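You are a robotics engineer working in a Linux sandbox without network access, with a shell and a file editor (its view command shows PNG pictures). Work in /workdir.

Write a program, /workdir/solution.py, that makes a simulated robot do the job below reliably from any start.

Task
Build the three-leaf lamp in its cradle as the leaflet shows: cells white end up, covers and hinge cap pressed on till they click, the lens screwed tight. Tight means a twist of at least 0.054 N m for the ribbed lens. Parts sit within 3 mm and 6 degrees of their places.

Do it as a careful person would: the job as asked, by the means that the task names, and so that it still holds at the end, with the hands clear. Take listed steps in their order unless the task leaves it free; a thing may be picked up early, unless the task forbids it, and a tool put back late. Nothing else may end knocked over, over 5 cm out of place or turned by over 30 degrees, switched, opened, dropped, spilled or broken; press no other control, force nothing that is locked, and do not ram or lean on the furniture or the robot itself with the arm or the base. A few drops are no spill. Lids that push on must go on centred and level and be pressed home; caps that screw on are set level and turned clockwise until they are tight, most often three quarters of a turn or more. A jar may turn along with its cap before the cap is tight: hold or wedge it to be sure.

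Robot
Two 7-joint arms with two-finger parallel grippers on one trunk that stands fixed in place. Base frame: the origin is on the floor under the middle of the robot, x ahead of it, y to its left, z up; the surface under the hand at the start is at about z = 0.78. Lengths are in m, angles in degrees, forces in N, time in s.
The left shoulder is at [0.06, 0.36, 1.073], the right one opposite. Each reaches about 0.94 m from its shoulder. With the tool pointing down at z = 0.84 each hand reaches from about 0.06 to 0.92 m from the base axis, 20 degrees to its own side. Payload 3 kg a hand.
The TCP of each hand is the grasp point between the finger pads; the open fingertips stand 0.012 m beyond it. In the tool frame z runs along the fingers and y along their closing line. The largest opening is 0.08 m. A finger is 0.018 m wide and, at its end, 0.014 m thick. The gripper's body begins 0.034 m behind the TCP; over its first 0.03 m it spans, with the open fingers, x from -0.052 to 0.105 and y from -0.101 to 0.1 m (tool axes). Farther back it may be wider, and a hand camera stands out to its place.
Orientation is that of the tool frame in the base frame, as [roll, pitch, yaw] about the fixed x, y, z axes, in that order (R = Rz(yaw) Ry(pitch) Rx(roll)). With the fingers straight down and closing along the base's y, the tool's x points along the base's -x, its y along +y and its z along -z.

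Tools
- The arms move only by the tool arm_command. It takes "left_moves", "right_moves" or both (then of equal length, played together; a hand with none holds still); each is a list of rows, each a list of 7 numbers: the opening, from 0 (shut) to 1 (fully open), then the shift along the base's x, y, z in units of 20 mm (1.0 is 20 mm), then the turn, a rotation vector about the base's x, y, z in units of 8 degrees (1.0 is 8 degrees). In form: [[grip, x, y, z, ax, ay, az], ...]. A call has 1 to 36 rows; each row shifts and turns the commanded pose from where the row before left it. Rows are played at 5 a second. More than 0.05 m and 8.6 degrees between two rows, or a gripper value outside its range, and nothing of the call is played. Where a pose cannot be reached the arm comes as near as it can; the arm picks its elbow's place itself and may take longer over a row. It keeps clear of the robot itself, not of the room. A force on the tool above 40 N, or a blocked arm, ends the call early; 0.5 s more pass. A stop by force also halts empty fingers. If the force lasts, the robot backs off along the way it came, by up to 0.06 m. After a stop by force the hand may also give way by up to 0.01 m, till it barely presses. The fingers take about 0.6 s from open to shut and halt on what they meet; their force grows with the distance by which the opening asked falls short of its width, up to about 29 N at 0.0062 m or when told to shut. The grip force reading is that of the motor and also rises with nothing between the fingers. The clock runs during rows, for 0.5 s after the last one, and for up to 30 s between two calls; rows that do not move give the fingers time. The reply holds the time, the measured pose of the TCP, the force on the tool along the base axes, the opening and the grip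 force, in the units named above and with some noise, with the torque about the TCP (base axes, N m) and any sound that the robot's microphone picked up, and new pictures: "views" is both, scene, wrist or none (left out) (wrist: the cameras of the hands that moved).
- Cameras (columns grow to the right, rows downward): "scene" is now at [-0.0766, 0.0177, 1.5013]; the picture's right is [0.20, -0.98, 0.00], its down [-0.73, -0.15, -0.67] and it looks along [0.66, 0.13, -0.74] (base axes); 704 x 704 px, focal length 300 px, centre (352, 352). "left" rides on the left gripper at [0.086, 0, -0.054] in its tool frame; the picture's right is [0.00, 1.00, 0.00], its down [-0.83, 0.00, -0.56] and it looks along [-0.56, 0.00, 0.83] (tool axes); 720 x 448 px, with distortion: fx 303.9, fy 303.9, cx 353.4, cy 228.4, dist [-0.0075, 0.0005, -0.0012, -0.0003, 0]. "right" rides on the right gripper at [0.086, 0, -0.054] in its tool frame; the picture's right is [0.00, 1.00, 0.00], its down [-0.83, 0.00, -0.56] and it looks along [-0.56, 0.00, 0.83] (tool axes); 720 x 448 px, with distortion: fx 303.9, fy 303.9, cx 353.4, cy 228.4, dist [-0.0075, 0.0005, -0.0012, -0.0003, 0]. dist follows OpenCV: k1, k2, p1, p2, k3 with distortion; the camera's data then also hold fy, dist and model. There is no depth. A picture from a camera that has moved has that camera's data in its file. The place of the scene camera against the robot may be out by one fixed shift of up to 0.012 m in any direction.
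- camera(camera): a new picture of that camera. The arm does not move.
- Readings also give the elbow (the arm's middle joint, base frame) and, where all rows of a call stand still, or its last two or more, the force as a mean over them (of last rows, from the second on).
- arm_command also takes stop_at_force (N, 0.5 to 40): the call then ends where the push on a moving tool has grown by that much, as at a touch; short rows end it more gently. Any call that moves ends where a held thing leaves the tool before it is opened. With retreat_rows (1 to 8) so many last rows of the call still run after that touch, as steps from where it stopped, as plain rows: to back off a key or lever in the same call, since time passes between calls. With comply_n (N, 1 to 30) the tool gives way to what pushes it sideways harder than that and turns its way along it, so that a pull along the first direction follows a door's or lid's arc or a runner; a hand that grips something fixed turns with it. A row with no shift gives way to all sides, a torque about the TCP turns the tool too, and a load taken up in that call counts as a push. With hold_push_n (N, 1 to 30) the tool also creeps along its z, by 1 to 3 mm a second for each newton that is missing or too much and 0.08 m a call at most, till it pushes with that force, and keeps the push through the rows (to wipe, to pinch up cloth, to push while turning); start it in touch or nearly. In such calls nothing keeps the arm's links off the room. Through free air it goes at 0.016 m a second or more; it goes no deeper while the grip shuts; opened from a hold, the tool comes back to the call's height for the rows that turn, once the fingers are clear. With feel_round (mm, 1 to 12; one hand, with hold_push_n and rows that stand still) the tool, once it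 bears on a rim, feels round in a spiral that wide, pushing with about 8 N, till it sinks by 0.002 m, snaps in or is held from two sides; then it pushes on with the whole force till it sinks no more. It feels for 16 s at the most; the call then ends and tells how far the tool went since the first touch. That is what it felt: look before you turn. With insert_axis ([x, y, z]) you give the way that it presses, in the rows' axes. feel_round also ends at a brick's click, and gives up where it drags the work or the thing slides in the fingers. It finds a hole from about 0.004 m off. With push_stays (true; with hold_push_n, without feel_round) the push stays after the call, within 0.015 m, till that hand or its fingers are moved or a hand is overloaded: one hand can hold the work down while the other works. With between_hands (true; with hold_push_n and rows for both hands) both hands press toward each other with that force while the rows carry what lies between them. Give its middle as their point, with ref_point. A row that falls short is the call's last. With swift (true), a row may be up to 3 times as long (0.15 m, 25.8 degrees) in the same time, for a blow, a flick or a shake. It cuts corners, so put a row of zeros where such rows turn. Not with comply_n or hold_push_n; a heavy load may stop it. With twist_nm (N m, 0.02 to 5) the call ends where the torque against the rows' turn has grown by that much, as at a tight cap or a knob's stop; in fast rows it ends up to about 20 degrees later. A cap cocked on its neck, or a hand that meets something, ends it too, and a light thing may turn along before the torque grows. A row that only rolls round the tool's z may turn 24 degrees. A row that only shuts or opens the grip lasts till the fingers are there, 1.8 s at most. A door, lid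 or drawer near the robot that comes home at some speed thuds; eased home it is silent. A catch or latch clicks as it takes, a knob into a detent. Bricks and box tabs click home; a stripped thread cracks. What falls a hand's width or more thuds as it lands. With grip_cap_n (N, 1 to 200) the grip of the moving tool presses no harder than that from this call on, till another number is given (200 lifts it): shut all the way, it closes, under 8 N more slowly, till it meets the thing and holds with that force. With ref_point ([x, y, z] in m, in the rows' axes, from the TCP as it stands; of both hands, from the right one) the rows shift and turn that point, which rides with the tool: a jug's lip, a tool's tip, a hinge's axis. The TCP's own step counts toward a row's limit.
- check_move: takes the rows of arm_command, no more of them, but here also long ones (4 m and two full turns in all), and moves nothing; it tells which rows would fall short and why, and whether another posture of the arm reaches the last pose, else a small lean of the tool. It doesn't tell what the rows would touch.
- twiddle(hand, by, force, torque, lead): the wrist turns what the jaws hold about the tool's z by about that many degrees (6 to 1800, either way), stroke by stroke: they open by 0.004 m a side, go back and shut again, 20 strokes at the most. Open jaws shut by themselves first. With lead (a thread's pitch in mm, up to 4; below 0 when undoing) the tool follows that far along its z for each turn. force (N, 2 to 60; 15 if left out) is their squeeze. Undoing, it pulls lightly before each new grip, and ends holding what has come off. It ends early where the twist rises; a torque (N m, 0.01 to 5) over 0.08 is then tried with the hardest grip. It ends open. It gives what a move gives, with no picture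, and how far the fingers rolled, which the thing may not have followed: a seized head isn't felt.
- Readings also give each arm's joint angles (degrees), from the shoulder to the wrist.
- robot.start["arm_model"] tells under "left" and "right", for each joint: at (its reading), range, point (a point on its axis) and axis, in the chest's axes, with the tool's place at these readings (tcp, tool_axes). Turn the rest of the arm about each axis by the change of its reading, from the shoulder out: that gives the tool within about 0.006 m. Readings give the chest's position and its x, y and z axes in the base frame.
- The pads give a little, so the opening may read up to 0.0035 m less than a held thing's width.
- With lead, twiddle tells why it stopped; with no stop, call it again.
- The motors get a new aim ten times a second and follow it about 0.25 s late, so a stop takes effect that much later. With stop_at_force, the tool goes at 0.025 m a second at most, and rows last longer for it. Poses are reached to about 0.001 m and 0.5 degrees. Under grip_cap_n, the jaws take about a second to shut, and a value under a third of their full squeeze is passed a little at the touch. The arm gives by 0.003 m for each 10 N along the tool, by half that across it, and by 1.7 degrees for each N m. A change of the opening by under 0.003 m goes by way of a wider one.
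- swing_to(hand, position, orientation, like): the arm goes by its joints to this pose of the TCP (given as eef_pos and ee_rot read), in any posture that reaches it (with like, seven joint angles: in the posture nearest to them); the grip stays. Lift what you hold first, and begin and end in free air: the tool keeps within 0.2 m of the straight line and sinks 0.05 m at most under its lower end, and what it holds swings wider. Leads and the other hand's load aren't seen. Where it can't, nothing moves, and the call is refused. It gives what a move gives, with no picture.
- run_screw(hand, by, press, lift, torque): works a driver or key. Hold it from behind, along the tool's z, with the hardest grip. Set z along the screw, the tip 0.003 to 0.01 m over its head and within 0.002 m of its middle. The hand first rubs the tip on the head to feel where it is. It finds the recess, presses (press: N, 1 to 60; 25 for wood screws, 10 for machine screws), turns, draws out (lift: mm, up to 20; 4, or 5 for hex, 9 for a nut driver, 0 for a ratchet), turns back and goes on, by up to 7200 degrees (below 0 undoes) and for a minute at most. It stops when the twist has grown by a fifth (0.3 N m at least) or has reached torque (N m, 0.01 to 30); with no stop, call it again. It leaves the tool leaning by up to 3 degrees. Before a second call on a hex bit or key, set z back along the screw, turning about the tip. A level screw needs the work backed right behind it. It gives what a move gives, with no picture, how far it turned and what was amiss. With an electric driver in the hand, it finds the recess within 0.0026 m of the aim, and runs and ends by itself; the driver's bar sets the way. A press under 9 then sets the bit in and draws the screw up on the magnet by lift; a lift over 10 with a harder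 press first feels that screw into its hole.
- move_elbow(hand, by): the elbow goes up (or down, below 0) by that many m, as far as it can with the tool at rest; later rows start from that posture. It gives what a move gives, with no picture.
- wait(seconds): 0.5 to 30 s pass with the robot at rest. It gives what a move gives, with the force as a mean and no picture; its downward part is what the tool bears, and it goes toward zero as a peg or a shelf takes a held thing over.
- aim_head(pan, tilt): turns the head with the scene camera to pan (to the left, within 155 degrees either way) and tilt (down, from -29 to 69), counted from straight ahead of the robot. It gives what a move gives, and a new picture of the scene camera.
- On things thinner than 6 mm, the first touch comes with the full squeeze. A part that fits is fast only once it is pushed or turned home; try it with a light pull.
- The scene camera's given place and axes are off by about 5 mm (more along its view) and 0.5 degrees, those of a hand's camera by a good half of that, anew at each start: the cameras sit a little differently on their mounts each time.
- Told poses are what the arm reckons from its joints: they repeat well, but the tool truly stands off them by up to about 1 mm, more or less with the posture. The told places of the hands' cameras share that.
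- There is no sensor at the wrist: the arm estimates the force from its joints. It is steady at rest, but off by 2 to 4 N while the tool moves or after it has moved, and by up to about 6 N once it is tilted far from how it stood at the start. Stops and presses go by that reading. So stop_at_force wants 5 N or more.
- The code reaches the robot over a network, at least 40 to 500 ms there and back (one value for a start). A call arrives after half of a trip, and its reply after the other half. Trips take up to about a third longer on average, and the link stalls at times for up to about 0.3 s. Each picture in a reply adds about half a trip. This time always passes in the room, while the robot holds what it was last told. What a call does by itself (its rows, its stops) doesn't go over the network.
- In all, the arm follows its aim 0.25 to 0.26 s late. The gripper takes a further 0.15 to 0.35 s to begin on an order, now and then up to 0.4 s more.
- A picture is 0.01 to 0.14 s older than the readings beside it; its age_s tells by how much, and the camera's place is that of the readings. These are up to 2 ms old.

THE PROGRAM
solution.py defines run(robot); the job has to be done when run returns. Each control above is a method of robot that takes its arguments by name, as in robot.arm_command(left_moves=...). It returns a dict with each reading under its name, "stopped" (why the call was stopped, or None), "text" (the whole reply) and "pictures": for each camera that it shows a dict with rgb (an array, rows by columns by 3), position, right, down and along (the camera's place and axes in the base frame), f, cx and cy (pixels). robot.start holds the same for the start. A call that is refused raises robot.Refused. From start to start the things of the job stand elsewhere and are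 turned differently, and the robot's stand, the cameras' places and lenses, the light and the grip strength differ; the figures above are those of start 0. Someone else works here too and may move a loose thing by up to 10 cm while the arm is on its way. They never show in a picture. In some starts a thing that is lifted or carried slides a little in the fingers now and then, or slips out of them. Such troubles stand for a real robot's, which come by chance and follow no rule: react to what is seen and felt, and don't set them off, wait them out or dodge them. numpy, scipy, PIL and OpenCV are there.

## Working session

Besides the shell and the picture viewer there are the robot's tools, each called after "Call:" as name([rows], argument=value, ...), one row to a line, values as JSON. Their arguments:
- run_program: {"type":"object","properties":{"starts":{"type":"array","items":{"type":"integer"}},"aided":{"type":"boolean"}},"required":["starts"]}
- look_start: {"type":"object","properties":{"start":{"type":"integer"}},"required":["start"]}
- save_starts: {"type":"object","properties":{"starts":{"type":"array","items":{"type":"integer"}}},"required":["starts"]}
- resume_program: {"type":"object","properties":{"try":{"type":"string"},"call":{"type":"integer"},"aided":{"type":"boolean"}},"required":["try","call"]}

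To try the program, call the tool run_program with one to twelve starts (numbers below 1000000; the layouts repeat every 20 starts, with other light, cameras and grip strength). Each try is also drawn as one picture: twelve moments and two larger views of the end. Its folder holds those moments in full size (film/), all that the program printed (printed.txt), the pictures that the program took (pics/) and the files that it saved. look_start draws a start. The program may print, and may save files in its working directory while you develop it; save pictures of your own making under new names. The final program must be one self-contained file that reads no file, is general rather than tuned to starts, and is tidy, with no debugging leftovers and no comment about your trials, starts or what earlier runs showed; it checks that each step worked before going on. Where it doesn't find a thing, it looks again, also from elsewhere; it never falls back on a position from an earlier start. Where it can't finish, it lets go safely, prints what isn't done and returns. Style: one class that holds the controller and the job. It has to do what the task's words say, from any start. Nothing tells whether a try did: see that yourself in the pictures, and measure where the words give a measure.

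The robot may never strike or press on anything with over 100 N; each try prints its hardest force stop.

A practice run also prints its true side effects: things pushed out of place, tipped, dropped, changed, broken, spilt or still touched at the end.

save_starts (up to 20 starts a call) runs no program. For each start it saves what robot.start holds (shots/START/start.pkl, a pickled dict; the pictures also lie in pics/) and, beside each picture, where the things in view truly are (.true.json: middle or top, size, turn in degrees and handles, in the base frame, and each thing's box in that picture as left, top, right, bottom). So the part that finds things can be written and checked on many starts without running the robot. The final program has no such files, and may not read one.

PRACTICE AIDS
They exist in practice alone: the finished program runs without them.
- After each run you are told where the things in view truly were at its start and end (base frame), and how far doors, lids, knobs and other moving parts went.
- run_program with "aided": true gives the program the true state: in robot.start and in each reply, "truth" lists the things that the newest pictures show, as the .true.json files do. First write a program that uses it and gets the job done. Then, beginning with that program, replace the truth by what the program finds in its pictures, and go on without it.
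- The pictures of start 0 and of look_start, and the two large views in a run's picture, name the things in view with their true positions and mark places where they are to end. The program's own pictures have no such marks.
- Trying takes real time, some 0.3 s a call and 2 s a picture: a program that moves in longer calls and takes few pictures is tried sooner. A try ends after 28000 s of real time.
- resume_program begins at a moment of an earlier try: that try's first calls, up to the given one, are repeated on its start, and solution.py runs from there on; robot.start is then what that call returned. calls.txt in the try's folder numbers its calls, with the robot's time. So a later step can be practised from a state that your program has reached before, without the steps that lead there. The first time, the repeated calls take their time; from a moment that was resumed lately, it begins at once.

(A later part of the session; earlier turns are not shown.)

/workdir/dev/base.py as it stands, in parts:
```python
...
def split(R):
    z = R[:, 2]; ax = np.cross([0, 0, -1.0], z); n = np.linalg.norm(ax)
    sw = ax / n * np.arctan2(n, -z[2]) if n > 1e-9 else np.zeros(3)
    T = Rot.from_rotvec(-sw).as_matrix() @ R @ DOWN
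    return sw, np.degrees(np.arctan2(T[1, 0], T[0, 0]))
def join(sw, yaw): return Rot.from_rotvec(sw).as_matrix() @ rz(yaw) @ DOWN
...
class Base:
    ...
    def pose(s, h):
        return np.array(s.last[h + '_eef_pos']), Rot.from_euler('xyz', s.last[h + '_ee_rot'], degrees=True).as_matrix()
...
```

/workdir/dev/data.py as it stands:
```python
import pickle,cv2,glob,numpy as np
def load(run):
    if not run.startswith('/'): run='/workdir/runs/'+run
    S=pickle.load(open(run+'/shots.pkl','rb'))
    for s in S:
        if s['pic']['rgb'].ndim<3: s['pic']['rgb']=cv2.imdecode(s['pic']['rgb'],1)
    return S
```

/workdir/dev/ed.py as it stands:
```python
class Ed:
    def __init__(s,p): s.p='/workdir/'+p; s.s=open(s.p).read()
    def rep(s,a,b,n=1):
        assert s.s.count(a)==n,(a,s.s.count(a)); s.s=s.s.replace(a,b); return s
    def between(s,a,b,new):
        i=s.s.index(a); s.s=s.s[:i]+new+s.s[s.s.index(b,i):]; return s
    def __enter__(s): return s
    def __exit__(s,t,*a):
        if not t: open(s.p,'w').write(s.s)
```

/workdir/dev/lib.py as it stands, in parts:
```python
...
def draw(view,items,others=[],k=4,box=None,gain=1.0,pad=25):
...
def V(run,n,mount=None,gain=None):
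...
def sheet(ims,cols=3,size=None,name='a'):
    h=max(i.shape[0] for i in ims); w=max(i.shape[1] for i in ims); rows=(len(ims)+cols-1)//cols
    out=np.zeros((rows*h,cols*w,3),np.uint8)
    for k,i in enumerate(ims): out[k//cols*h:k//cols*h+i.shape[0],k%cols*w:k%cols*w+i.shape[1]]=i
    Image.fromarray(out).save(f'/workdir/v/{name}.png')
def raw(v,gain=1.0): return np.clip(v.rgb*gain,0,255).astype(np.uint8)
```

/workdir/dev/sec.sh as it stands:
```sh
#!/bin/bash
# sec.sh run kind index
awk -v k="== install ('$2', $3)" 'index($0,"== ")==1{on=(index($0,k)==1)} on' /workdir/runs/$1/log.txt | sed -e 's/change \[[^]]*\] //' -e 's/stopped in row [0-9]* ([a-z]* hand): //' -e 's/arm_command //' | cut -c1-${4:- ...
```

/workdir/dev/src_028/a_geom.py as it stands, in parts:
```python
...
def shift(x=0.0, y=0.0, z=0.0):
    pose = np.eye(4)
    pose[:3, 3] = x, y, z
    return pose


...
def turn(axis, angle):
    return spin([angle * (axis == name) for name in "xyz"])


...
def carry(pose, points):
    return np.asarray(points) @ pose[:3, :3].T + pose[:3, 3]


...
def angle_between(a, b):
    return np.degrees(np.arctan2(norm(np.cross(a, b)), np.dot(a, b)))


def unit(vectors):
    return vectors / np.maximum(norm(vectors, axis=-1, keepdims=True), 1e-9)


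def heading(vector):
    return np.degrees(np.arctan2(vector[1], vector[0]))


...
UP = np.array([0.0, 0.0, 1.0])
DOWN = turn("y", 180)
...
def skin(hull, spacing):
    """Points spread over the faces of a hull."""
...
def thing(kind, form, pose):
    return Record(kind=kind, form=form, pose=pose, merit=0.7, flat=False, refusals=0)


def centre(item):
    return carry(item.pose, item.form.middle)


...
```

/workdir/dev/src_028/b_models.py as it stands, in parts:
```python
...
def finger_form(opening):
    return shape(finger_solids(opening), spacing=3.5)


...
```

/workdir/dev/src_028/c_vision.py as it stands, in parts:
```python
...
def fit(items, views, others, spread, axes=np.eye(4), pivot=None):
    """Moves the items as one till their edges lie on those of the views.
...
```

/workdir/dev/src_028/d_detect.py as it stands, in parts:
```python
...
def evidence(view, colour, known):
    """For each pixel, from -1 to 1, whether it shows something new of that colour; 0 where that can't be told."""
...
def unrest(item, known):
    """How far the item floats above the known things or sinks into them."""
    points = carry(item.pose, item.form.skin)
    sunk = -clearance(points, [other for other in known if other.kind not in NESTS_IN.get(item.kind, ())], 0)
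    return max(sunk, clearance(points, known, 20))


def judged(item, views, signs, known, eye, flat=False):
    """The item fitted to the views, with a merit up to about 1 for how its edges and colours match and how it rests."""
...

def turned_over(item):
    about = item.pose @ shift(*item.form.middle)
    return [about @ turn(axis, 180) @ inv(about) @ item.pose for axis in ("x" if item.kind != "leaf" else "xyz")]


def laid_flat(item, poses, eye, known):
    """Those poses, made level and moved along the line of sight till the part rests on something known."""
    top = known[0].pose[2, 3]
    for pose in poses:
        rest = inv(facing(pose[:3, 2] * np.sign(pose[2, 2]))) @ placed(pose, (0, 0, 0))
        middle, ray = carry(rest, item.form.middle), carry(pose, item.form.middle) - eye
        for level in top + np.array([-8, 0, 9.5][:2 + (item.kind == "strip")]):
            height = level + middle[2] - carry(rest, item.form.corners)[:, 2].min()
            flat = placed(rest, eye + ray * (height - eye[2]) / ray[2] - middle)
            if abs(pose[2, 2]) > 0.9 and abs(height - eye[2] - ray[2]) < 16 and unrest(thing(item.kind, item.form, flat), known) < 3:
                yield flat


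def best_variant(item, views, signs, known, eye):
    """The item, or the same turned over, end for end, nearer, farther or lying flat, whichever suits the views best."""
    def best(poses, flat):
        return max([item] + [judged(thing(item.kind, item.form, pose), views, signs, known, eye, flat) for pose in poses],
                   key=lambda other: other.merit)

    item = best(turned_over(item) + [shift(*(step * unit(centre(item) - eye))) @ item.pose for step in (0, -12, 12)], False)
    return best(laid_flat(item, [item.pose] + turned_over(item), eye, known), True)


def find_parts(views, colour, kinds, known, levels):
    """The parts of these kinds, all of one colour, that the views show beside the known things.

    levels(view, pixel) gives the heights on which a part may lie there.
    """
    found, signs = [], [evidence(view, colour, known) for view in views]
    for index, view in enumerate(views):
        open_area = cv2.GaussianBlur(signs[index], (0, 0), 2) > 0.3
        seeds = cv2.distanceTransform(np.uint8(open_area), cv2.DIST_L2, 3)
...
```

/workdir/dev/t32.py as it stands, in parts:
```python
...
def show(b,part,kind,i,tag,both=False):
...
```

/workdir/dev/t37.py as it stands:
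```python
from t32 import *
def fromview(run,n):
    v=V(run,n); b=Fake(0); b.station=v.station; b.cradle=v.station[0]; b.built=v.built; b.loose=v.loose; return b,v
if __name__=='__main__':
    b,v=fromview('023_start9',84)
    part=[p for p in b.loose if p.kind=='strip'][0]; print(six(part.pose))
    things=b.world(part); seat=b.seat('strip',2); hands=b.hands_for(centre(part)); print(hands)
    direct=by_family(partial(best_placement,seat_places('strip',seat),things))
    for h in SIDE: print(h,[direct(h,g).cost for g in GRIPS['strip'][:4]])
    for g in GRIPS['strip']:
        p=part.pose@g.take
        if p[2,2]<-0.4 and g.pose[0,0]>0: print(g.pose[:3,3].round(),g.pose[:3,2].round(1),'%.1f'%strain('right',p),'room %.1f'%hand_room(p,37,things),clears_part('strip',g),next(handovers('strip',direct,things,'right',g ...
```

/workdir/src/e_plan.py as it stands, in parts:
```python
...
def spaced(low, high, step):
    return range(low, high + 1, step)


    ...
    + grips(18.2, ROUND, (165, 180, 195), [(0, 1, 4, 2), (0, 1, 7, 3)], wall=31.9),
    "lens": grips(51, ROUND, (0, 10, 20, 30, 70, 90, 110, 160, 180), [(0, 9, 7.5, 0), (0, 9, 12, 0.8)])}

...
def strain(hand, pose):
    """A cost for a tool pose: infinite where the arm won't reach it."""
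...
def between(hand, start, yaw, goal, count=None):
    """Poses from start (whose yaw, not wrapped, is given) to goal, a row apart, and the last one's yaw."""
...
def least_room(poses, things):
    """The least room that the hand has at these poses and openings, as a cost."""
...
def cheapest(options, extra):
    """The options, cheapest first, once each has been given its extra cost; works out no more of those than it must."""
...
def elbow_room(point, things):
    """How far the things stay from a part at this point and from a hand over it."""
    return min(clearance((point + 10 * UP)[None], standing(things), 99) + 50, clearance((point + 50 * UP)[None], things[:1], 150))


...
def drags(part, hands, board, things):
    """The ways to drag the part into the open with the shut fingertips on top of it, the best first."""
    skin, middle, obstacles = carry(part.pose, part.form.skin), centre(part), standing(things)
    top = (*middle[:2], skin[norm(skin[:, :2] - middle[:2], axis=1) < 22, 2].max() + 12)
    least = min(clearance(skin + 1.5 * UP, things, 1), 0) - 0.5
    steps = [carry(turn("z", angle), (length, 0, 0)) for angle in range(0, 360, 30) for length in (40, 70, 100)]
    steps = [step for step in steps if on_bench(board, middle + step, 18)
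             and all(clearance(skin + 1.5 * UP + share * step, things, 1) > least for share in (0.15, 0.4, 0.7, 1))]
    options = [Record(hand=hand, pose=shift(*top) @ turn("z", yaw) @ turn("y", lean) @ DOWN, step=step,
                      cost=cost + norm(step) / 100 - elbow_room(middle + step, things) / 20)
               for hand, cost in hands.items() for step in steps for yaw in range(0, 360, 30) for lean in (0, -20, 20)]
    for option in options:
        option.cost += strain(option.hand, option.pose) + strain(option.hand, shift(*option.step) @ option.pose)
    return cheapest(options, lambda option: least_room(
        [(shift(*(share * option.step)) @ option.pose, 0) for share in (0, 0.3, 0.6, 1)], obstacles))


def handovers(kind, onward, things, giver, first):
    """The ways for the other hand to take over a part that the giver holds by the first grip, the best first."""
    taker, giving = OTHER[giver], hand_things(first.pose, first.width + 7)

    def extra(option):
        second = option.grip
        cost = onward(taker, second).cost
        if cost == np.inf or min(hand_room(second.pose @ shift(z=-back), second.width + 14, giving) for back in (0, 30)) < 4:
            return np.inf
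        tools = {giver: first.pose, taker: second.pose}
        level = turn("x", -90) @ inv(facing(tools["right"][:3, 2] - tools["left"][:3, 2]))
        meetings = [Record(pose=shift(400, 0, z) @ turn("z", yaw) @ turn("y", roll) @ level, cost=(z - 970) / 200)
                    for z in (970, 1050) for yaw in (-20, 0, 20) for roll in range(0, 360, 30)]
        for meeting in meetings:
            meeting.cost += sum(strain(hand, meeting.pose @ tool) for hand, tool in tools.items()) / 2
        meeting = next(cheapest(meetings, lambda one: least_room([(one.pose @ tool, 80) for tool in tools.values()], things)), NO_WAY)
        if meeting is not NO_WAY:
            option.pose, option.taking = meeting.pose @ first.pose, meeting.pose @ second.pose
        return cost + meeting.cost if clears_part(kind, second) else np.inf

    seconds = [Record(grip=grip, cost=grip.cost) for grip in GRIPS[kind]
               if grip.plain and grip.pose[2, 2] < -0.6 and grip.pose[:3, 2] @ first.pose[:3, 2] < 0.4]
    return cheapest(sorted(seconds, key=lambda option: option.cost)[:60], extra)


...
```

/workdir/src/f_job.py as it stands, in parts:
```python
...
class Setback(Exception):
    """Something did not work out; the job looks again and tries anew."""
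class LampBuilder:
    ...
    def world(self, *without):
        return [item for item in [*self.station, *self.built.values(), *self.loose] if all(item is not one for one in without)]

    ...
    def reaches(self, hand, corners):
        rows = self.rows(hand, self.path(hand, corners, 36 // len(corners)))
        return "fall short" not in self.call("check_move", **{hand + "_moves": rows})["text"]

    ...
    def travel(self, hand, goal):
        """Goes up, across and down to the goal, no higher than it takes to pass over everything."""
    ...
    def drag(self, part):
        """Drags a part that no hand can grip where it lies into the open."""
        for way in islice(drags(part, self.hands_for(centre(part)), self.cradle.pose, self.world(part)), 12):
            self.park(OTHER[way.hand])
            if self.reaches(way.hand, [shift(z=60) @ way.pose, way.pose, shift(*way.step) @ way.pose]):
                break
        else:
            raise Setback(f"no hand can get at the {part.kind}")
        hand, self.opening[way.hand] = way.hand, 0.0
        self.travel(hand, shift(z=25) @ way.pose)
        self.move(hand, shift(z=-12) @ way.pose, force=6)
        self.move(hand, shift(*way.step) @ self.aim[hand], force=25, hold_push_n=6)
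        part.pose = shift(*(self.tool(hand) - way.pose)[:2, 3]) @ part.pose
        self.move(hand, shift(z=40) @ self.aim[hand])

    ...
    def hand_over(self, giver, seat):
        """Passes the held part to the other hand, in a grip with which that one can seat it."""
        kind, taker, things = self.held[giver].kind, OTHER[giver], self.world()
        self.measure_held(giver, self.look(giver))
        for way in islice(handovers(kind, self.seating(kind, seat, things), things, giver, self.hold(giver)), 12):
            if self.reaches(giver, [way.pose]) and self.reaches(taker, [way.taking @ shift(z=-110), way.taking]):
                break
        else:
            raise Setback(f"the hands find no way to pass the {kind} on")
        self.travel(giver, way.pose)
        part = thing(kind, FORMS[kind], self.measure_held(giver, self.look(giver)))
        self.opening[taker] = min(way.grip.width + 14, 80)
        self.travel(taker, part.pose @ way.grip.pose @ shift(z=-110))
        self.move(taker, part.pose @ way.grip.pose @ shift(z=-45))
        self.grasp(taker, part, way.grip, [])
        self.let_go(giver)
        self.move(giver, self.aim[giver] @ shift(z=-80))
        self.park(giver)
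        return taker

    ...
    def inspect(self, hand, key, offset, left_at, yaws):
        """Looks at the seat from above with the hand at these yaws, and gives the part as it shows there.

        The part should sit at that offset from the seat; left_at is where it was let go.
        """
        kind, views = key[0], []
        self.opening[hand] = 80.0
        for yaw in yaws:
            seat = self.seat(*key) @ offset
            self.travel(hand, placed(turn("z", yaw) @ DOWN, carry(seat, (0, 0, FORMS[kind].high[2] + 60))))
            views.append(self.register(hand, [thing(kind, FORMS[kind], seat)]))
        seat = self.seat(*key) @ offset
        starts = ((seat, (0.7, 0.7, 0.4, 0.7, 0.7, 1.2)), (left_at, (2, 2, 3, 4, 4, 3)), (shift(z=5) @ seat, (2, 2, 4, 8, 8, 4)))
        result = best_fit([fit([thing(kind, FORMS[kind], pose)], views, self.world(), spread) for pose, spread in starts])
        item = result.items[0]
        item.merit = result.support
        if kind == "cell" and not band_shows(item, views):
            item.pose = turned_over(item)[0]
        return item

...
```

```bash
cd /workdir; python dev/sum.py 030 | cut -c1-700; for s in 22 25 27; do echo "--- $s"; grep -n "FORCED" runs/030_start$s/log.txt; tail -n 14 runs/030_start$s/log.txt | cut -c1-170 | head -8; done
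```

```text
030_start22 ['hub,0:8 held', 'leaf,1:9 held', 'strip,0:miss', 'strip,0:SETBACK the strip slipped out of the fingers call 233 v 83', 'strip,1:miss', 'strip,1:SETBACK the strip slipped out of the fingers call 272 v 94', 'strip,1:hand over', 'strip,2:miss', 'strip,2:SETBACK the strip slipped out of the fingers call 328 v 108', 'strip,2:no plan', 'strip,2:drag', 'cap,0:miss', 'cap,0:SETBACK the cap slipped out of the fingers call 456 v 147', 'lens,0:miss', 'lens,0:SETBACK the lens slipped out of the fingers call 504 v 160', 'lens,0:no plan', 'lens,0:drag', 'lens,0:SETBACK no hand can get at the lens call 522 v 168', 'lens,0:no plan', 'lens,0:drag', 'lens,0:SETBACK no hand can get at the lens cal
030_start24 ['hub,0:miss', 'hub,0:SETBACK the hub slipped out of the fingers call 40 v 15', 'leaf,1:miss', 'leaf,1:SETBACK the leaf slipped out of the fingers call 180 v 60', 'leaf,2:SETBACK the fingers did not shut on the leaf as they should ', 'leaf,2:SETBACK the fingers did not shut on the leaf as they should ', 'leaf,2:hand over', 'leaf,2:SETBACK the hands find no way to pass the leaf on call 255 v', 'leaf,2:set down', 'leaf,2:hand over', 'leaf,2:SETBACK the leaf does not show in the fingers as it should c', 'leaf,2:set down', 'leaf,2:11 held', 'leaf,2:press', 'leaf,2:11 held', 'strip,1:miss', 'strip,1:SETBACK the strip slipped out of the fingers call 402 v 126', 'strip,2:no plan', 'stri
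030_start25 ['cell,2:miss', 'cell,2:SETBACK the cell slipped out of the fingers call 112 v 39', 'cell,2:no plan', 'cell,2:drag', 'cell,2:SETBACK no hand can get at the cell call 120 v 43', 'cell,2:no plan', 'cell,2:drag', 'cell,2:SETBACK no hand can get at the cell call 126 v 45', 'cell,2:no plan', 'cell,2:drag', 'cell,2:SETBACK no hand can get at the cell call 132 v 47', 'cell,2:no plan', 'cell,2:drag', 'cell,2:SETBACK no hand can get at the cell call 138 v 49', 'cell,2:no plan', 'cell,2:drag', 'cell,2:SETBACK no hand can get at the cell call 144 v 51', 'cell,2:no plan', 'cell,2:drag', 'cell,2:SETBACK no hand can get at the cell call 150 v 53']  | rolled [] | worst misfit 0.8 0.4 merit 0.52
030_start27 ['hub,0:miss', 'hub,0:SETBACK the hub slipped out of the fingers call 40 v 15', 'cell,0:press', 'cell,1:press', 'leaf,0:miss', 'leaf,0:SETBACK the leaf slipped out of the fingers call 166 v 54', 'leaf,0:10 held', 'leaf,2:miss', 'leaf,2:SETBACK the leaf slipped out of the fingers call 248 v 82', 'leaf,2:no plan', 'leaf,2:drag', 'leaf,2:SETBACK no hand can get at the leaf call 279 v 96', 'leaf,2:no plan', 'leaf,2:drag', 'leaf,2:no plan', 'leaf,2:drag', 'leaf,2:no plan', 'leaf,2:drag', 'leaf,2:no plan', 'leaf,2:drag', 'leaf,2:SETBACK no hand can get at the leaf call 326 v 110', 'leaf,2:no plan', 'leaf,2:drag', 'leaf,2:SETBACK no hand can get at the leaf call 332 v 112', 'leaf,2:no p
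--- 22
114:  FORCED 3 [ 597.  -179.8  913. ]
157:  FORCED 5 [ 570.6 -157.6  911.8]
214:  FORCED 2 [606.2   6.1 931.5]
236:  FORCED 5 [550.3 -50.1 941. ]
  drag
  SETBACK no hand can get at the lens call 540 v 174
== install ('lens', 0) call 542 t 936.6 cpu 199 v 174 snaps 4
  located v176 lens 0.83 flat (601.6 -98.5 787.8 | yaw -139.9 tilt 0.0) e-t [-0.4 -0.5 -0.2] y-97.0 t0
  no plan
  drag
  SETBACK no hand can get at the lens call 546 v 176
== install ('lens', 0) call 548 t 954.0 cpu 210 v 176 snaps 4
--- 25
56:  FORCED 7 [556.2  40.  960. ]
  drag
  SETBACK no hand can get at the cell call 138 v 49
== install ('cell', 2) call 140 t 331.5 cpu 162 v 49 snaps 0
  located v51 cell 0.82  (549.9 100.8 795.0 | yaw -176.5 tilt 88.1) e-t [ 0.1 -0.3  0.8] y-90.0 t90
  no plan
  drag
  SETBACK no hand can get at the cell call 144 v 51
== install ('cell', 2) call 146 t 365.9 cpu 191 v 51 snaps 0
--- 27
24:  FORCED 11 [561.2 -35.  926.6]
81:  FORCED 7 [543.7 157.4 926. ]
121:  FORCED 8 [ 507.7 -124.1  926.1]
  drag
  SETBACK no hand can get at the leaf call 392 v 134
== install ('leaf', 2) call 394 t 879.1 cpu 293 v 134 snaps 0
  located v136 leaf 0.71  (769.1 -563.3 812.9 | yaw -90.8 tilt 123.6) e-t [ 133.6 -519.6  -53.6] y0.0 t0
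  no plan
  drag
   #401 arm_command right [ 764.2 -563.5  828.9] F [-0.8, -0.3, 0.6] w 0.0 stop: None heard: None
   #402 arm_command right [ 731.8 -563.6  807.5] F [-0.7, -0.1, 0.1] w 0.0 stop: None heard: None
```

```bash
cd /workdir; cat > dev/slides.py <<'E'
import glob,re,sys,numpy as np
tot=0
for d in sorted(glob.glob('/workdir/runs/0[2-9]*')):
    if d[14:17]<sys.argv[1]: continue
    try: L=open(d+'/log.txt').read().split('\n')
    except: continue
    out=[];cur='';k=0;forced=False;picks=0
    for l in L:
        if l.startswith('== '): cur=re.sub(r"[ '()]",'',l[3:l.index(' call')]).replace('install','') if ' call' in l else l; forced=False
        if l.startswith('  grasp'): k=0; picks+=1
        if 'FORCED' in l: forced=True
        if l.startswith('   held'):
            k+=1; c=np.array(re.search(r'change \[([^]]*)\]',l).group(1).split(),float)
            if np.linalg.norm(c[:3])>2.8: out.append(f'{cur}#{k}{c[:3].round().astype(int).tolist()}'.replace(' ',''))
        if 'slipped' in l and not forced: out.append(f'**SLIP {cur} after#{k}')
    print(d[14:],picks,' '.join(out))
E
python dev/slides.py 024 | cut -c1-260
```

```text
024_start15 15 strip,1#4[4,0,0]
024_start17 18 strip,1#4[3,0,0]
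024_start3 16 cell,2#1[1,0,3]
024_start6 15 leaf,1#1[4,0,0] cover,1#1[15,0,6]
024_start8 16 
024_start9 15 leaf,0#1[0,0,6] leaf,2#1[0,0,3] cover,2#1[-1,0,4]
027_start10 15 strip,2#7[7,0,0]
027_start11 15 strip,2#4[6,0,0] cover,1#1[-1,0,3]
027_start16 16 leaf,0#1[0,0,3] strip,2#4[7,0,0]
027_start2 16 **SLIP hub,0 after#0 leaf,1#1[0,0,3] strip,1#5[2,0,-2] strip,1#6[-2,0,2] strip,1#9[4,0,0]
027_start5 16 
027_start7 15 
028_start12 16 **SLIP strip,1 after#0 strip,1#4[4,0,0]
028_start13 15 
028_start14 15 strip,2#4[6,0,-1] lens,0#2[2,0,4]
028_start18 10 **SLIP strip,1 after#0 strip,1#4[4,0,0]
029_start12 15 cover,1#1[-1,0,6]
029_start18 16 leaf,1#1[-1,0,5] strip,1#1[2,0,-3] cover,1#1[-1,0,3]
029_start21 16 leaf,1#1[-1,0,5] leaf,2#2[0,0,4]
029_start9 15 leaf,2#1[-1,0,6]
030_start22 20 leaf,2#1[0,0,5] **SLIP strip,1 after#0
030_start24 25 leaf,0#1[0,0,6] leaf,1#1[7,0,4] leaf,2#6[1,0,4] strip,1#4[4,0,-1] cover,2#1[-1,0,3]
030_start25 4 
030_start27 9 
```

```bash
cd /workdir; dev/sec.sh 030_start22 strip 1 230 | head -24; echo; dev/sec.sh 028_start12 strip 1 230 | head -9; echo; dev/sec.sh 028_start18 strip 1 230 | head -9;  echo; dev/sec.sh 027_start2 hub 0 230 | head -9
```

```text
== install ('strip', 1) call 259 t 433.1 cpu 90 v 91 snaps 0
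  located v93 strip 1.20 flat (652.4 -254.0 797.4 | yaw 90.0 tilt 0.1) e-t [-0.6  1.  -0. ] y-90.0 t0
  plan direct right cost 8.95 grip [ 0.   0.  13.8] [-0. -0. -1.] cam 0.0 twist [0. 0. 0.] w 8 open 22 drop 0 cpu 1
   #268 right [ 652.8 -253.7  810.4] F [-0.2, -0.7, 0.8] w 0.0221 stop: F heard: None
  grasp v94 (652.8 -253.8 797.1 | yaw 90.0 tilt 0.2) e-t [-0.2  1.2 -0.3] y-90.0 t0 width 6.7
   #272 right [ 605.1 -162.1  933. ] F [-1.4, 0.6, 1.7] w 0.0 stop: the held thing left the tool heard: thud
   miss [  98.5 -187.6   20.9] [ 0.2  0.  19.7] goal [506.6  25.5 912.1] lean/yaw [ 0.4 -0.   0. ] 30 [-2.2, 16.7, 22.6, 120.0, -8.7, 44.7, 15.7] [-1.4, 0.6, 1.7] w 0.0
  SETBACK the strip slipped out of the fingers call 272 v 94
== install ('strip', 1) call 274 t 455.1 cpu 92 v 94 snaps 0
  located v96 strip 1.00  (558.6 -219.4 796.8 | yaw -86.2 tilt 157.3) e-t [-1.4  0.6  0.4] y-86.0 t157
  plan over right cost 13.28 grip [-0.  -9.5 -5.3] [0.  0.5 0.9] cam 0.0 twist [ 0. -0.  0.] w 74 open 80 drop None cpu 16
   #283 right [ 566.1 -218.8  805.1] F [-0.9, 0.1, 0.6] w 0.0797 stop: None heard: None
  grasp v97 (558.9 -219.2 796.6 | yaw -85.8 tilt 156.9) e-t [-1.   0.8  0.2] y-86.0 t157 width 73.0
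  hand over
   held v98 to place (-239.0 77.4 -21.5 | yaw 153.0 tilt 159.1) e-t [ 0.1  1.  -0.2] y-87.0 t158 bias [0. 0. 0.] hub [-1.7 -1.5 -0.2]
   held v99 to place (29.9 105.1 109.7 | yaw -140.2 tilt 78.3) e-t [-0.9  0.3  0.3] y-20.0 t77 bias [0. 0. 0.] hub [-1.7 -1.5 -0.2]
   #295 left [401.9   3.6 970.9] F [2.5, -0.5, -1.1] w 0.0438 stop: None heard: None
  grasp v100 (402.0 -0.2 970.2 | yaw -21.0 tilt 77.3) e-t [0.5 1.2 0.8] y-20.0 t77 width 28.8
   held v101 to place (0.5 -1.2 47.4 | yaw 0.0 tilt 0.1) e-t [-0.2 -0.6  1.3] y-60.0 t0 bias [-0.2 -0.   0.2] hub [-1.7 -1.5 -0.2]
   held v102 to place (-0.2 -0.6 26.1 | yaw 0.0 tilt 0.1) e-t [-0.  -0.4  1. ] y-60.0 t0 bias [-0.2  0.2  0.1] hub [ 0.1 -0.2  0.4]
   held v103 to place (2.0 -0.3 22.9 | yaw -0.1 tilt 0.1) e-t [ 0.4 -0.1  1.8] y-60.0 t0 bias [0.1 0.3 0.1] hub [ 0.1 -0.2  0.4]
   #308 left [507.   24.2 885.3] F [0.7, -0.3, 0.8] w 0.0288 stop: None heard: None
   held v104 to place (1.9 -0.3 19.7 | yaw -0.0 tilt 0.1) e-t [ 0.3 -0.1  1.6] y-60.0 t0 bias [0.1 0.2 0.4] hub [ 0.1 -0.2  0.4]
  inspect v105 0.95 (-0.4 -0.3 -0.0 | yaw 0.5 tilt 0.1) misfit 0.8 0.1 e-t [ 0.7 -1.6  1. ] y-60.0 t0 bias [ 0.1 -0.2  0.1] hub [0.7 0.1 0.3]

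== install ('strip', 1) call 255 t 349.1 cpu 74 v 94 snaps 0
  located v96 strip 1.23 flat (625.6 -203.1 797.2 | yaw 90.4 tilt 0.1) e-t [ 0.6  1.9 -0.2] y-90.0 t0
  plan direct right cost 3.31 grip [ 0.   0.  13.8] [-0. -0. -1.] cam 0.0 twist [0. 0. 0.] w 8 open 22 drop 0 cpu 0
   #264 right [ 626.6 -203.6  811.1] F [-0.1, 0.5, -0.6] w 0.0222 stop: F heard: None
  grasp v97 (625.5 -203.5 797.0 | yaw 90.5 tilt 0.3) e-t [ 0.5  1.5 -0.4] y-90.0 t0 width 7.0
   #266 right [ 625.9 -203.7  851.4] F [-0.1, -0.3, 0.0] w 0.0 stop: the held thing left the tool heard: None
   miss [ 0.1 -0.2  0.3] [-0.1  0.  -0.2] goal [ 625.8 -203.5  851.1] lean/yaw [0.  0.3 0. ] 1 [-9.8, 28.0, 25.2, 118.6, -19.0, 37.5, 27.5] [-0.1, -0.3, 0.0] w 0.0
  SETBACK the strip slipped out of the fingers call 266 v 97
== install ('strip', 1) call 268 t 365.7 cpu 77 v 97 snaps 0

== install ('strip', 1) call 229 t 437.5 cpu 67 v 80 snaps 0
  located v82 strip 1.25 flat (497.1 -55.1 797.0 | yaw 90.1 tilt 0.0) e-t [ 0.1 -0.1 -0.4] y-90.0 t0
  plan direct right cost 5.06 grip [-0.   0.  13.8] [ 0.  0. -1.] cam -1.0 twist [0. 0. 0.] w 12 open 26 drop 9.6 cpu 0
   #239 right [496.7 -53.9 811.4] F [0.4, -0.7, 1.6] w 0.0257 stop: F heard: None
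  grasp v83 (497.3 -54.1 797.0 | yaw 90.1 tilt 0.1) e-t [ 0.3  0.9 -0.4] y-90.0 t0 width 10.9
   #243 right [506.1 207.8 931.2] F [0.9, 0.7, -0.8] w 0.0 stop: the held thing left the tool heard: None
   miss [ -1.3 -15.7  20. ] [-0.9  0.2  1.6] goal [507.4 223.5 911.2] lean/yaw [ 0.2 -0.1  0. ] 120 [25.9, 45.0, 35.3, 80.7, -27.0, 63.5, -53.1] [0.9, 0.7, -0.8] w 0.0
  SETBACK the strip slipped out of the fingers call 243 v 83
== install ('strip', 1) call 245 t 473.5 cpu 68 v 83 snaps 0

== install ('hub', 0) call 26 t 42.8 cpu 30 v 12
  located v14 hub 0.94 flat (633.9 157.9 788.1 | yaw 20.2 tilt 0.1) e-t [0.9 0.1 0.6] y-70.0 t0
  plan direct left cost 2.25 grip [-2.3 -3.9 56. ] [-0. -0. -1.] cam 0.5 twist [0. 0. 0.] w 56 open 70 drop 0 cpu 0
   #35 left [633.3 154.2 843.9] F [0.7, 0.9, 1.0] w 0.07 stop: None heard: None
  grasp v15 (633.8 158.0 788.4 | yaw 20.1 tilt 0.2) e-t [0.8 0.1 0.9] y-70.0 t0 width 54.8
   #37 left [632.5 154.2 884.3] F [1.0, 1.1, -0.8] w 0.0 stop: the held thing left the tool heard: None
   miss [-0.4  0.6  0.1] [0.1 0.2 0.3] goal [632.9 153.6 884.2] lean/yaw [ 0.1 -0.2  0. ] -100 [5.3, 25.3, 15.0, 114.3, -10.0, 41.7, -73.7] [1.0, 1.1, -0.8] w 0.0
  SETBACK the hub slipped out of the fingers call 37 v 15
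  located v19 hub 0.94 flat (633.5 157.7 788.0 | yaw 18.7 tilt 0.1) e-t [0.5 0.8 0.5] y-71.0 t0
```

```bash
cd /workdir; dev/sec.sh 030_start24 leaf 2 215 | sed -e 's/bias.*//' | head -48; cat dev/exp_head.py
```

```text
== install ('leaf', 2) call 212 t 383.2 cpu 75 v 71 snaps 0
  located v75 leaf 0.61  (568.3 117.2 802.2 | yaw 16.7 tilt 6.2) e-t [-0.3  1.4  4.4] y-164.0 t156
  plan direct left cost 3.14 grip [21.  -0.  14.5] [-0.  0. -1.] cam 1.0 twist [0. 0. 0.] w 40 open 54 drop 0 cpu 0
   #225 left [590.7 123.  815.8] F [-0.5, -2.2, 2.4] w 0.0539 stop: None heard: None
  grasp v76 (568.6 117.3 801.8 | yaw 16.5 tilt 5.3) e-t [0.  1.6 4. ] y-164.0 t156 width 22.9
  SETBACK the fingers did not shut on the leaf as they should call 226 v 76
== install ('leaf', 2) call 228 t 413.5 cpu 80 v 76 snaps 0
  located v78 leaf 0.65  (561.6 119.3 803.6 | yaw 27.0 tilt 6.0) e-t [-1.2  1.8  5.8] y-153.0 t155
  plan direct left cost 2.63 grip [ 7.  -0.  14.5] [-0.  0. -1.] cam 1.0 twist [0. 0. 0.] w 40 open 54 drop 0 cpu 0
   #237 left [569.  121.1 817.4] F [-0.2, -0.7, 2.1] w 0.0539 stop: None heard: None
  grasp v79 (561.9 118.9 802.9 | yaw 26.8 tilt 6.3) e-t [-0.9  1.3  5.1] y-153.0 t155 width 17.7
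  SETBACK the fingers did not shut on the leaf as they should call 238 v 79
== install ('leaf', 2) call 240 t 441.4 cpu 83 v 79 snaps 0
  located v81 leaf 0.73  (554.7 134.0 808.1 | yaw 26.2 tilt 89.2) e-t [ 0.2 -0.1  0.1] y-154.0 t90
  plan over right cost 11.08 grip [20.  17.   6.5] [-0. -1.  0.] cam 1.0 twist [0. 0. 0.] w 13 open 27 drop None cpu 1
   #250 right [575.6 137.  825.3] F [0.7, -1.3, 0.6] w 0.027 stop: None heard: None
  grasp v82 (554.4 134.2 808.5 | yaw 26.7 tilt 89.3) e-t [-0.1  0.2  0.6] y-154.0 t90 width 12.1
  hand over
   held v83 to place (-96.8 50.4 -6.3 | yaw 86.9 tilt 88.7) e-t [-0.5 -0.3  2.3] y-153.0 t89 
   check: left hand would fa row 16: the arm would meet the other arm; short by 0.005 m and 1.0 degrees; no clear posture reaches the last 
  SETBACK the hands find no way to pass the leaf on call 255 v 83
  set down
   held v84 to place (-0.4 45.3 1.5 | yaw 0.4 tilt 0.6) e-t [-0.1 -0.1  2. ] y0.0 t89 
   #264 right [ 691.5 -549.4  817.2] F [0.3, -1.4, 0.4] w 0.0118 stop: F heard: None
   at (711.6 -555.7 802.7 | yaw 179.9 tilt 89.3)
== install ('leaf', 2) call 266 t 495.3 cpu 89 v 84 snaps 0
  located v86 leaf 0.98  (712.0 -555.7 801.0 | yaw -180.0 tilt 90.4) e-t [ 0.7 -0.2  0.9] y0.0 t90
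  plan over right cost 10.10 grip [-20.   17.    6.5] [-0. -1.  0.] cam 1.0 twist [0. 0. 0.] w 13 open 27 drop None cpu 1
   #275 right [ 731.5 -549.3  817.9] F [-0.8, -0.2, 0.0] w 0.027 stop: None heard: None
  grasp v87 (711.5 -555.8 801.3 | yaw 179.9 tilt 90.3) e-t [ 0.2 -0.3  1.3] y0.0 t90 width 12.1
  hand over
   held v88 to place (-2.2 41.3 1.4 | yaw 2.9 tilt 0.8) e-t [-0.1 -0.1  2.2] y0.0 t90 
   held v89 to place (305.8 171.5 560.2 | yaw 9.8 tilt 44.5) e-t [ 0.2  0.5 -0.7] y-1.0 t44 
   #287 left [384.7  10.9 980.5] F [-0.1, -0.8, 2.0] w 0.0539 stop: None heard: None
  grasp v90 (401.3 1.2 967.6 | yaw 178.4 tilt 44.2) e-t [ 1.9 -0.2 -0.8] y-1.0 t44 width 39.4
   held v91 to place (0.2 0.3 36.2 | yaw 0.4 tilt 0.4) e-t [-1.  -2.5  0.4] y-120.0 t0 
   held v92 to place (2.5 0.1 12.9 | yaw 0.8 tilt 0.1) e-t [-0.7 -1.6  0.1] y-120.0 t0 
   held v93 to place (1.1 0.3 11.1 | yaw -0.2 tilt 1.1) e-t [-0.5 -1.8  1.4] y-120.0 t0 
   held v94 to place (-0.5 0.4 13.1 | yaw 0.4 tilt 0.2) e-t [-0.4 -2.   4.3] y-119.0 t1 
   #302 left [ 565.9 -108.9  878.8] F [-1.2, -1.9, 2.1] w 0.0394 stop: F heard: None
   held v95 to place (-0.7 0.1 13.1 | yaw 1.0 tilt 0.8) e-t [-0.5 -1.3  4.3] y-119.0 t1 
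   held v96 to place (-1.8 0.2 21.1 | yaw 1.6 tilt 0.6) e-t [-0.9 -2.1  0.2] y-119.0 t1 
   held v97 to place (1.6 -0.2 12.5 | yaw -0.1 tilt 0.4) e-t [-0.8 -2.5  0.6] y-121.0 t0 
   held v98 to place (1.9 -1.2 10.5 | yaw 1.2 tilt 3.0) e-t [-0.2 -1.8  0.9] y-121.0 t0 
  SETBACK the leaf does not show in the fingers as it should call 311 v 99
  set down
   held v100 to place (25.0 -1.8 37.5 | yaw -1.3 tilt 3.1) e-t [-0.3 -0.2  0.2] y-90.0 t30 
   #320 left [646.4 278.5 830.5] F [0.4, -2.1, 1.9] w 0.0394 stop: F heard: None

import pickle
np.set_printoptions(precision=2, suppress=True, linewidth=200)
def restore(robot, run, n):
    b = LampBuilder(robot); d = pickle.load(open(f"/workdir/runs/{run}/v{n:03d}.pkl", "rb"))
    T = lambda e: thing(e[0], FORMS[e[0]], e[1])
    b.station = [T(e) for e in d["station"]]; b.cradle = b.station[0]; b.loose = [T(e) for e in d["loose"]]; b.built = {k: T(e) for k, e in d["built"].items()}
    b.mount[d["hand"]], b.gain[d["hand"]] = d["mount"], d["gain"]
    for h in SIDE: b.opening[h] = b.width(h)
    return b, d["hand"]
def tr(b, h, names):
    r = b.robot.camera(camera=h)
    return [(t["name"].split()[-1], t["centre"], t.get("yaw")) for t in r["truth"] if t["name"].split()[-1] in names]
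def cradle_yaw(b, h):
    b.move(h, shift(z=60) @ b.aim[h]); v = b.look_from(h, b.cradle.pose @ shift(-30, -100, 300) @ DOWN)
    r = fit([b.cradle, b.station[1], b.station[2]], [v], list(b.built.values()), (3, 3, 0.3, 0.01, 0.01, 2))
    m = inv(b.cradle.pose) @ r.items[0].pose; print("cradle moved", m[:3, 3], rotvec(m), r.support)
```

```bash
cd /workdir; python - <<'E'
import glob,re,collections,numpy as np
M=collections.defaultdict(list)
for f in glob.glob('/workdir/runs/02[4-9]*/log.txt'):
    for l in open(f):
        m=re.match(r'  located v\d+ (\w+) ([\d.]+)',l)
        if m: M[m.group(1)].append(float(m.group(2)))
for k,v in M.items(): print(k,len(v),np.percentile(v,[0,5,25,50,100]).round(2))
E
cd dev; python - <<'E'
from lib import *
ims=[]
for n in (74,75):
    v=V('030_start24',n); ims.append(raw(v))
v=V('030_start22',176); ims.append(raw(v)); v=V('030_start25',51); ims.append(raw(v))
sheet(ims,2)
E
```

```text
hub 21 [0.88 0.88 0.9  0.92 0.97]
cell 63 [0.71 0.72 0.75 0.79 1.04]
leaf 62 [0.95 0.97 1.   1.04 1.16]
strip 63 [1.   1.18 1.19 1.21 1.25]
cover 57 [0.95 0.95 0.96 1.01 1.04]
cap 20 [0.92 0.92 0.93 0.94 0.99]
lens 19 [0.77 0.77 0.81 0.83 0.98]
```

View /workdir/v/a.png

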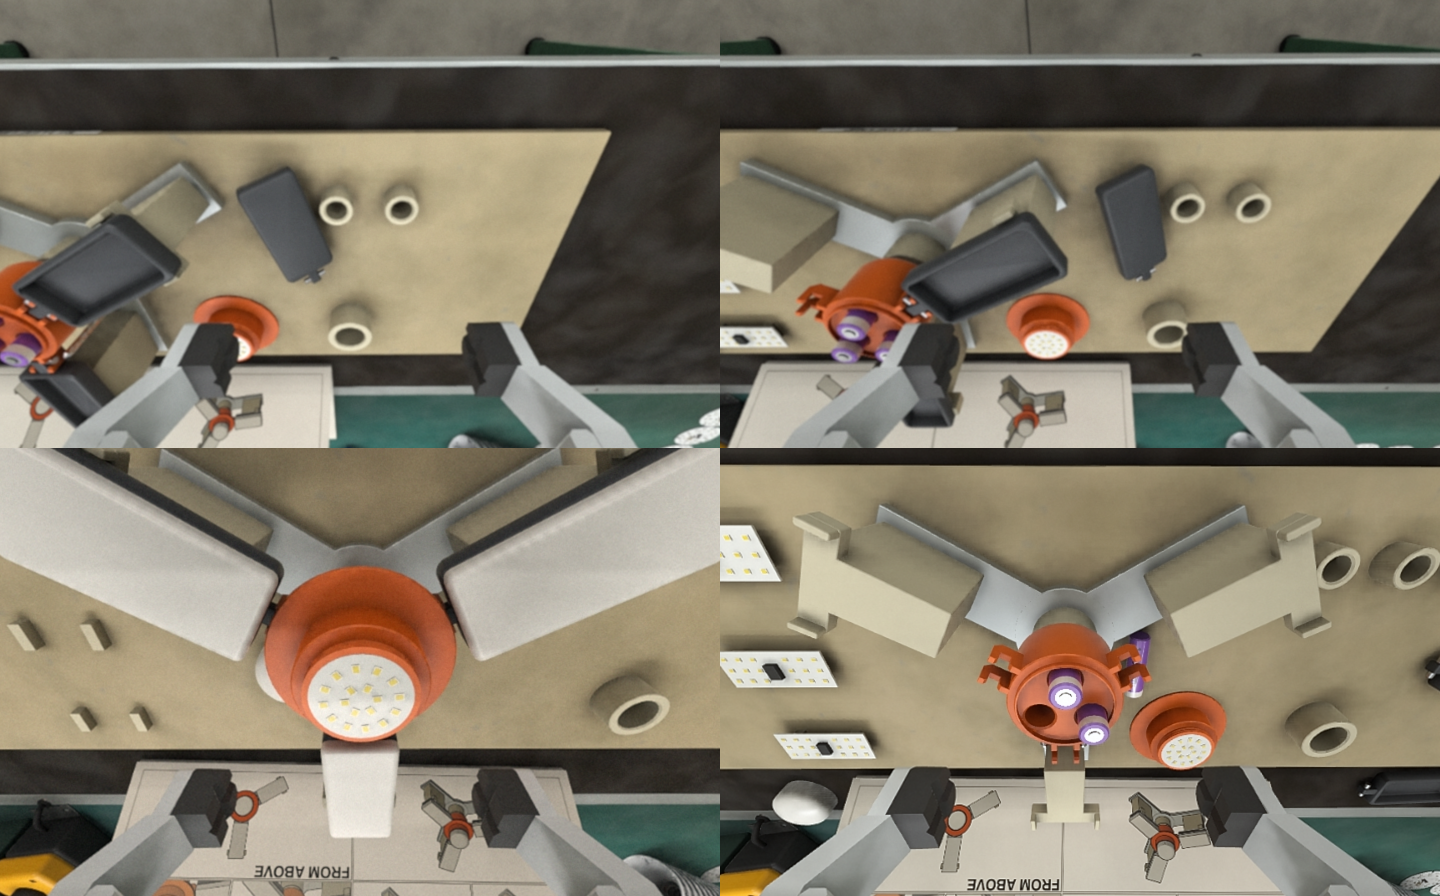

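```bash
cd /workdir/dev; python - <<'E'
from ed import Ed
with Ed('src/d_detect.py') as e:
    e.between('def turned_over(item):','def laid_flat','''def about_middle(item, turns):
    """The item's pose after each of these turns about its middle."""
    return [item.pose @ shift(*item.form.middle) @ one @ shift(*-item.form.middle) for one in turns]


def flips(kind):
    return [turn(axis, 180) for axis in ("xyz" if kind == "leaf" else "x")]


''')
    e.between('def best_variant','def find_parts','''def best_variant(item, views, signs, known, eye):
    """The item, or the same turned over, end for end, nearer, farther, flat or tipped, whichever suits the views best."""
    def best(poses, flat):
        return max([item] + [judged(thing(item.kind, item.form, pose), views, signs, known, eye, flat) for pose in poses],
                   key=lambda other: other.merit)

    ray, ways_up = unit(centre(item) - eye), [np.eye(4)] + flips(item.kind)
    item = best(about_middle(item, ways_up[1:]) + [shift(*(step * ray)) @ item.pose for step in (0, -12, 12)], False)
    item = best(laid_flat(item, about_middle(item, ways_up), eye, known), True)
    if 0.5 < item.merit < 0.7:
        item = best(about_middle(item, [turn(axis, tip) @ up for axis in "xy" for tip in (-22, 22) for up in ways_up]), False)
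    return item


''')
with Ed('src/f_job.py') as e:
    e.rep('item.pose = turned_over(item)[0]','item.pose = about_middle(item, flips(kind))[0]')
    e.rep('''            if self.reaches(giver, [way.pose]) and self.reaches(taker, [way.taking @ shift(z=-110), way.taking]):
                break
        else:
            raise Setback(f"the hands find no way to pass the {kind} on")
        self.travel(giver, way.pose)
''','''            if self.reaches(giver, [way.pose]):
                self.travel(giver, way.pose)
                if self.reaches(taker, [way.taking @ shift(z=-110), way.taking]):
                    break
        else:
            raise Setback(f"the hands find no way to pass the {kind} on")
''')
    e.rep('force=25, hold_push_n=6)','force=25, hold_push_n=6, insert_axis=[0, 0, -1])')
with Ed('src/e_plan.py') as e:
    e.rep('(0, 10, 20, 30, 70, 90, 110, 160, 180)','[*spaced(0, 60, 10), 75, 90, 110, 135, 160, 180]')
    e.rep('''    top = (*middle[:2], skin[norm(skin[:, :2] - middle[:2], axis=1) < 22, 2].max() + 12)
''','''    top = shift(*middle[:2], skin[norm(skin[:, :2] - middle[:2], axis=1) < 22, 2].max())
    touches = [top @ turn("z", yaw) @ turn("y", lean) @ DOWN @ shift(-9 * np.sign(lean), 0, -12)
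               for yaw in range(0, 360, 15) for lean in (0, -20, 20, -40, 40, -60, 60)]
''')
    e.between('    options = [Record(hand=hand, pose=shift(*top)','def handovers','''    touches = [Record(hand=hand, pose=pose, cost=cost + strain(hand, pose)) for hand, cost in hands.items() for pose in touches]
    touches = islice(cheapest(touches, lambda touch: least_room([(touch.pose, 0)], obstacles)), 30)
    steps = [(step, norm(step) / 100 - elbow_room(middle + step, things) / 20) for step in steps]
    options = [Record(hand=touch.hand, pose=touch.pose, step=step, cost=touch.cost + cost + strain(touch.hand, shift(*step) @ touch.pose))
               for touch in touches for step, cost in steps]
    return cheapest(options, lambda option: least_room(
        [(shift(*(share * option.step)) @ option.pose, 0) for share in (0.3, 0.6, 1)], obstacles))


''')
E
cat > t47.py <<'E'
from t37 import *
for lean in (20,-20):
    T=turn("y",lean)@DOWN@shift(-9*np.sign(lean),0,-12); print(carry(T,finger_form(0).skin)[:,2].min())
for run,n,kind,i in (('030_start22',176,'lens',0),('030_start25',51,'cell',2),('028_start18',95,'strip',2),('023_start9',84,'strip',2)):
    b,v=fromview(run,n); part=min([p for p in b.loose if p.kind==kind],key=lambda p:norm(centre(p)-b.cradle.pose[:3,3])); show(b,part,kind,i,run)
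vs=[V('030_start24',n) for n in (74,75)]; v=vs[1]
b,_=fromview('030_start24',76); part=[p for p in b.loose if p.kind=='leaf'][0]
others=b.world(part); signs=[evidence(x,'dark',others) for x in vs]; t=time.time()
it=judged(part,vs,signs,others,vs[0].eye[:3,3]); print(it.merit)
it=best_variant(it,vs,signs,others,vs[0].eye[:3,3]); print(it.merit,angle_between(it.pose[:3,2],UP),heading(it.pose[:3,0]),centre(it),time.time()-t,[x for x in v.truth if 'leaf' in x['name'] and x['tilt']>5])
E
python t47.py | cut -c1-300
```

```text
-6.156362579862034
-6.156362579862037
030_start22 lens direct 5s right cost 7.6 [ 2.  9. 17.] [-0.2  -0.74 -0.64] twist [-0.  0.  0.] [-0.  0. -0.] open 65 room 1.9 lean [45. 21.] yaw -65 | then lean [-48.  13.] yaw 75 0
030_start25 cell NONE 23s drag None 25s
028_start18 strip NONE 1s drag ('left', 'lean [-10. -17.] yaw -30', array([ 0., 70.,  0.])) 1s
023_start9 strip NONE 3s drag ('right', 'lean [20. -0.] yaw 90', array([70.,  0.,  0.])) 4s
0.5619046320455792
0.8029148991518731 21.986969981481522 14.120539335194106 [571.74 116.44 804.42] 1.599717378616333 [{'name': 'grey leaf', 'centre': [0.575, 0.117, 0.804], 'size': [0.097, 0.04, 0.013], 'yaw': -164.0, 'tilt': 156, 'foot_top_z': [0.787, 0.82]}]
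```

```bash
cd /workdir/dev; sed -i 's/shift(-9 \* np.sign(lean), 0, -12)/shift(9 * np.sign(lean), 0, -12)/' ../src/e_plan.py; cat > t48.py <<'E'
from t37 import *
vs=[V('030_start24',n) for n in (74,75)]; v=vs[1]
b,_=fromview('030_start24',76); part=[p for p in b.loose if p.kind=='leaf'][0]
others=b.world(part); signs=[evidence(x,'dark',others) for x in vs]; eye=vs[0].eye[:3,3]
R=[]
for k,up in enumerate([np.eye(4)]+flips('leaf')):
  for axis in 'xy':
    for tip in(-22,22):
        it=judged(thing('leaf',part.form,about_middle(part,[turn(axis,tip)@up])[0]),vs,signs,others,eye)
        r=fit([it],vs,others,(.1,.1,.1,.1,.1,.1)); R.append(it)
        if it.merit>0.55: print(k,axis,tip,'%.2f tilt %.0f head %.0f'%(it.merit,angle_between(it.pose[:3,2],UP),heading(it.pose[:3,0])),centre(it),'sup %.2f det %.2f unrest %.1f'%(r.support,r.detail,unrest(it,others)))
R.sort(key=lambda i:-i.merit)
sheet([draw(x,[it],others,k=330) for it in (R[0],[i for i in R if i.pose[2,2]<0][0]) for x in vs],4)
E
python t48.py
```

```text
0 x -22 0.78 tilt 24 head 16 [569.64 114.8  803.12] sup 0.68 det 0.05 unrest 6.3
0 x 22 0.56 tilt 15 head 17 [567.47 116.79 812.46] sup 0.48 det 0.04 unrest 1.6
0 y 22 0.57 tilt 14 head 17 [568.15 116.87 811.78] sup 0.49 det 0.03 unrest 1.5
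1 x -22 0.73 tilt 154 head 13 [571.2  116.83 806.14] sup 0.64 det 0.02 unrest 2.1
1 y 22 0.58 tilt 172 head 17 [570.6  114.55 805.74] sup 0.52 det 0.01 unrest 3.8
```

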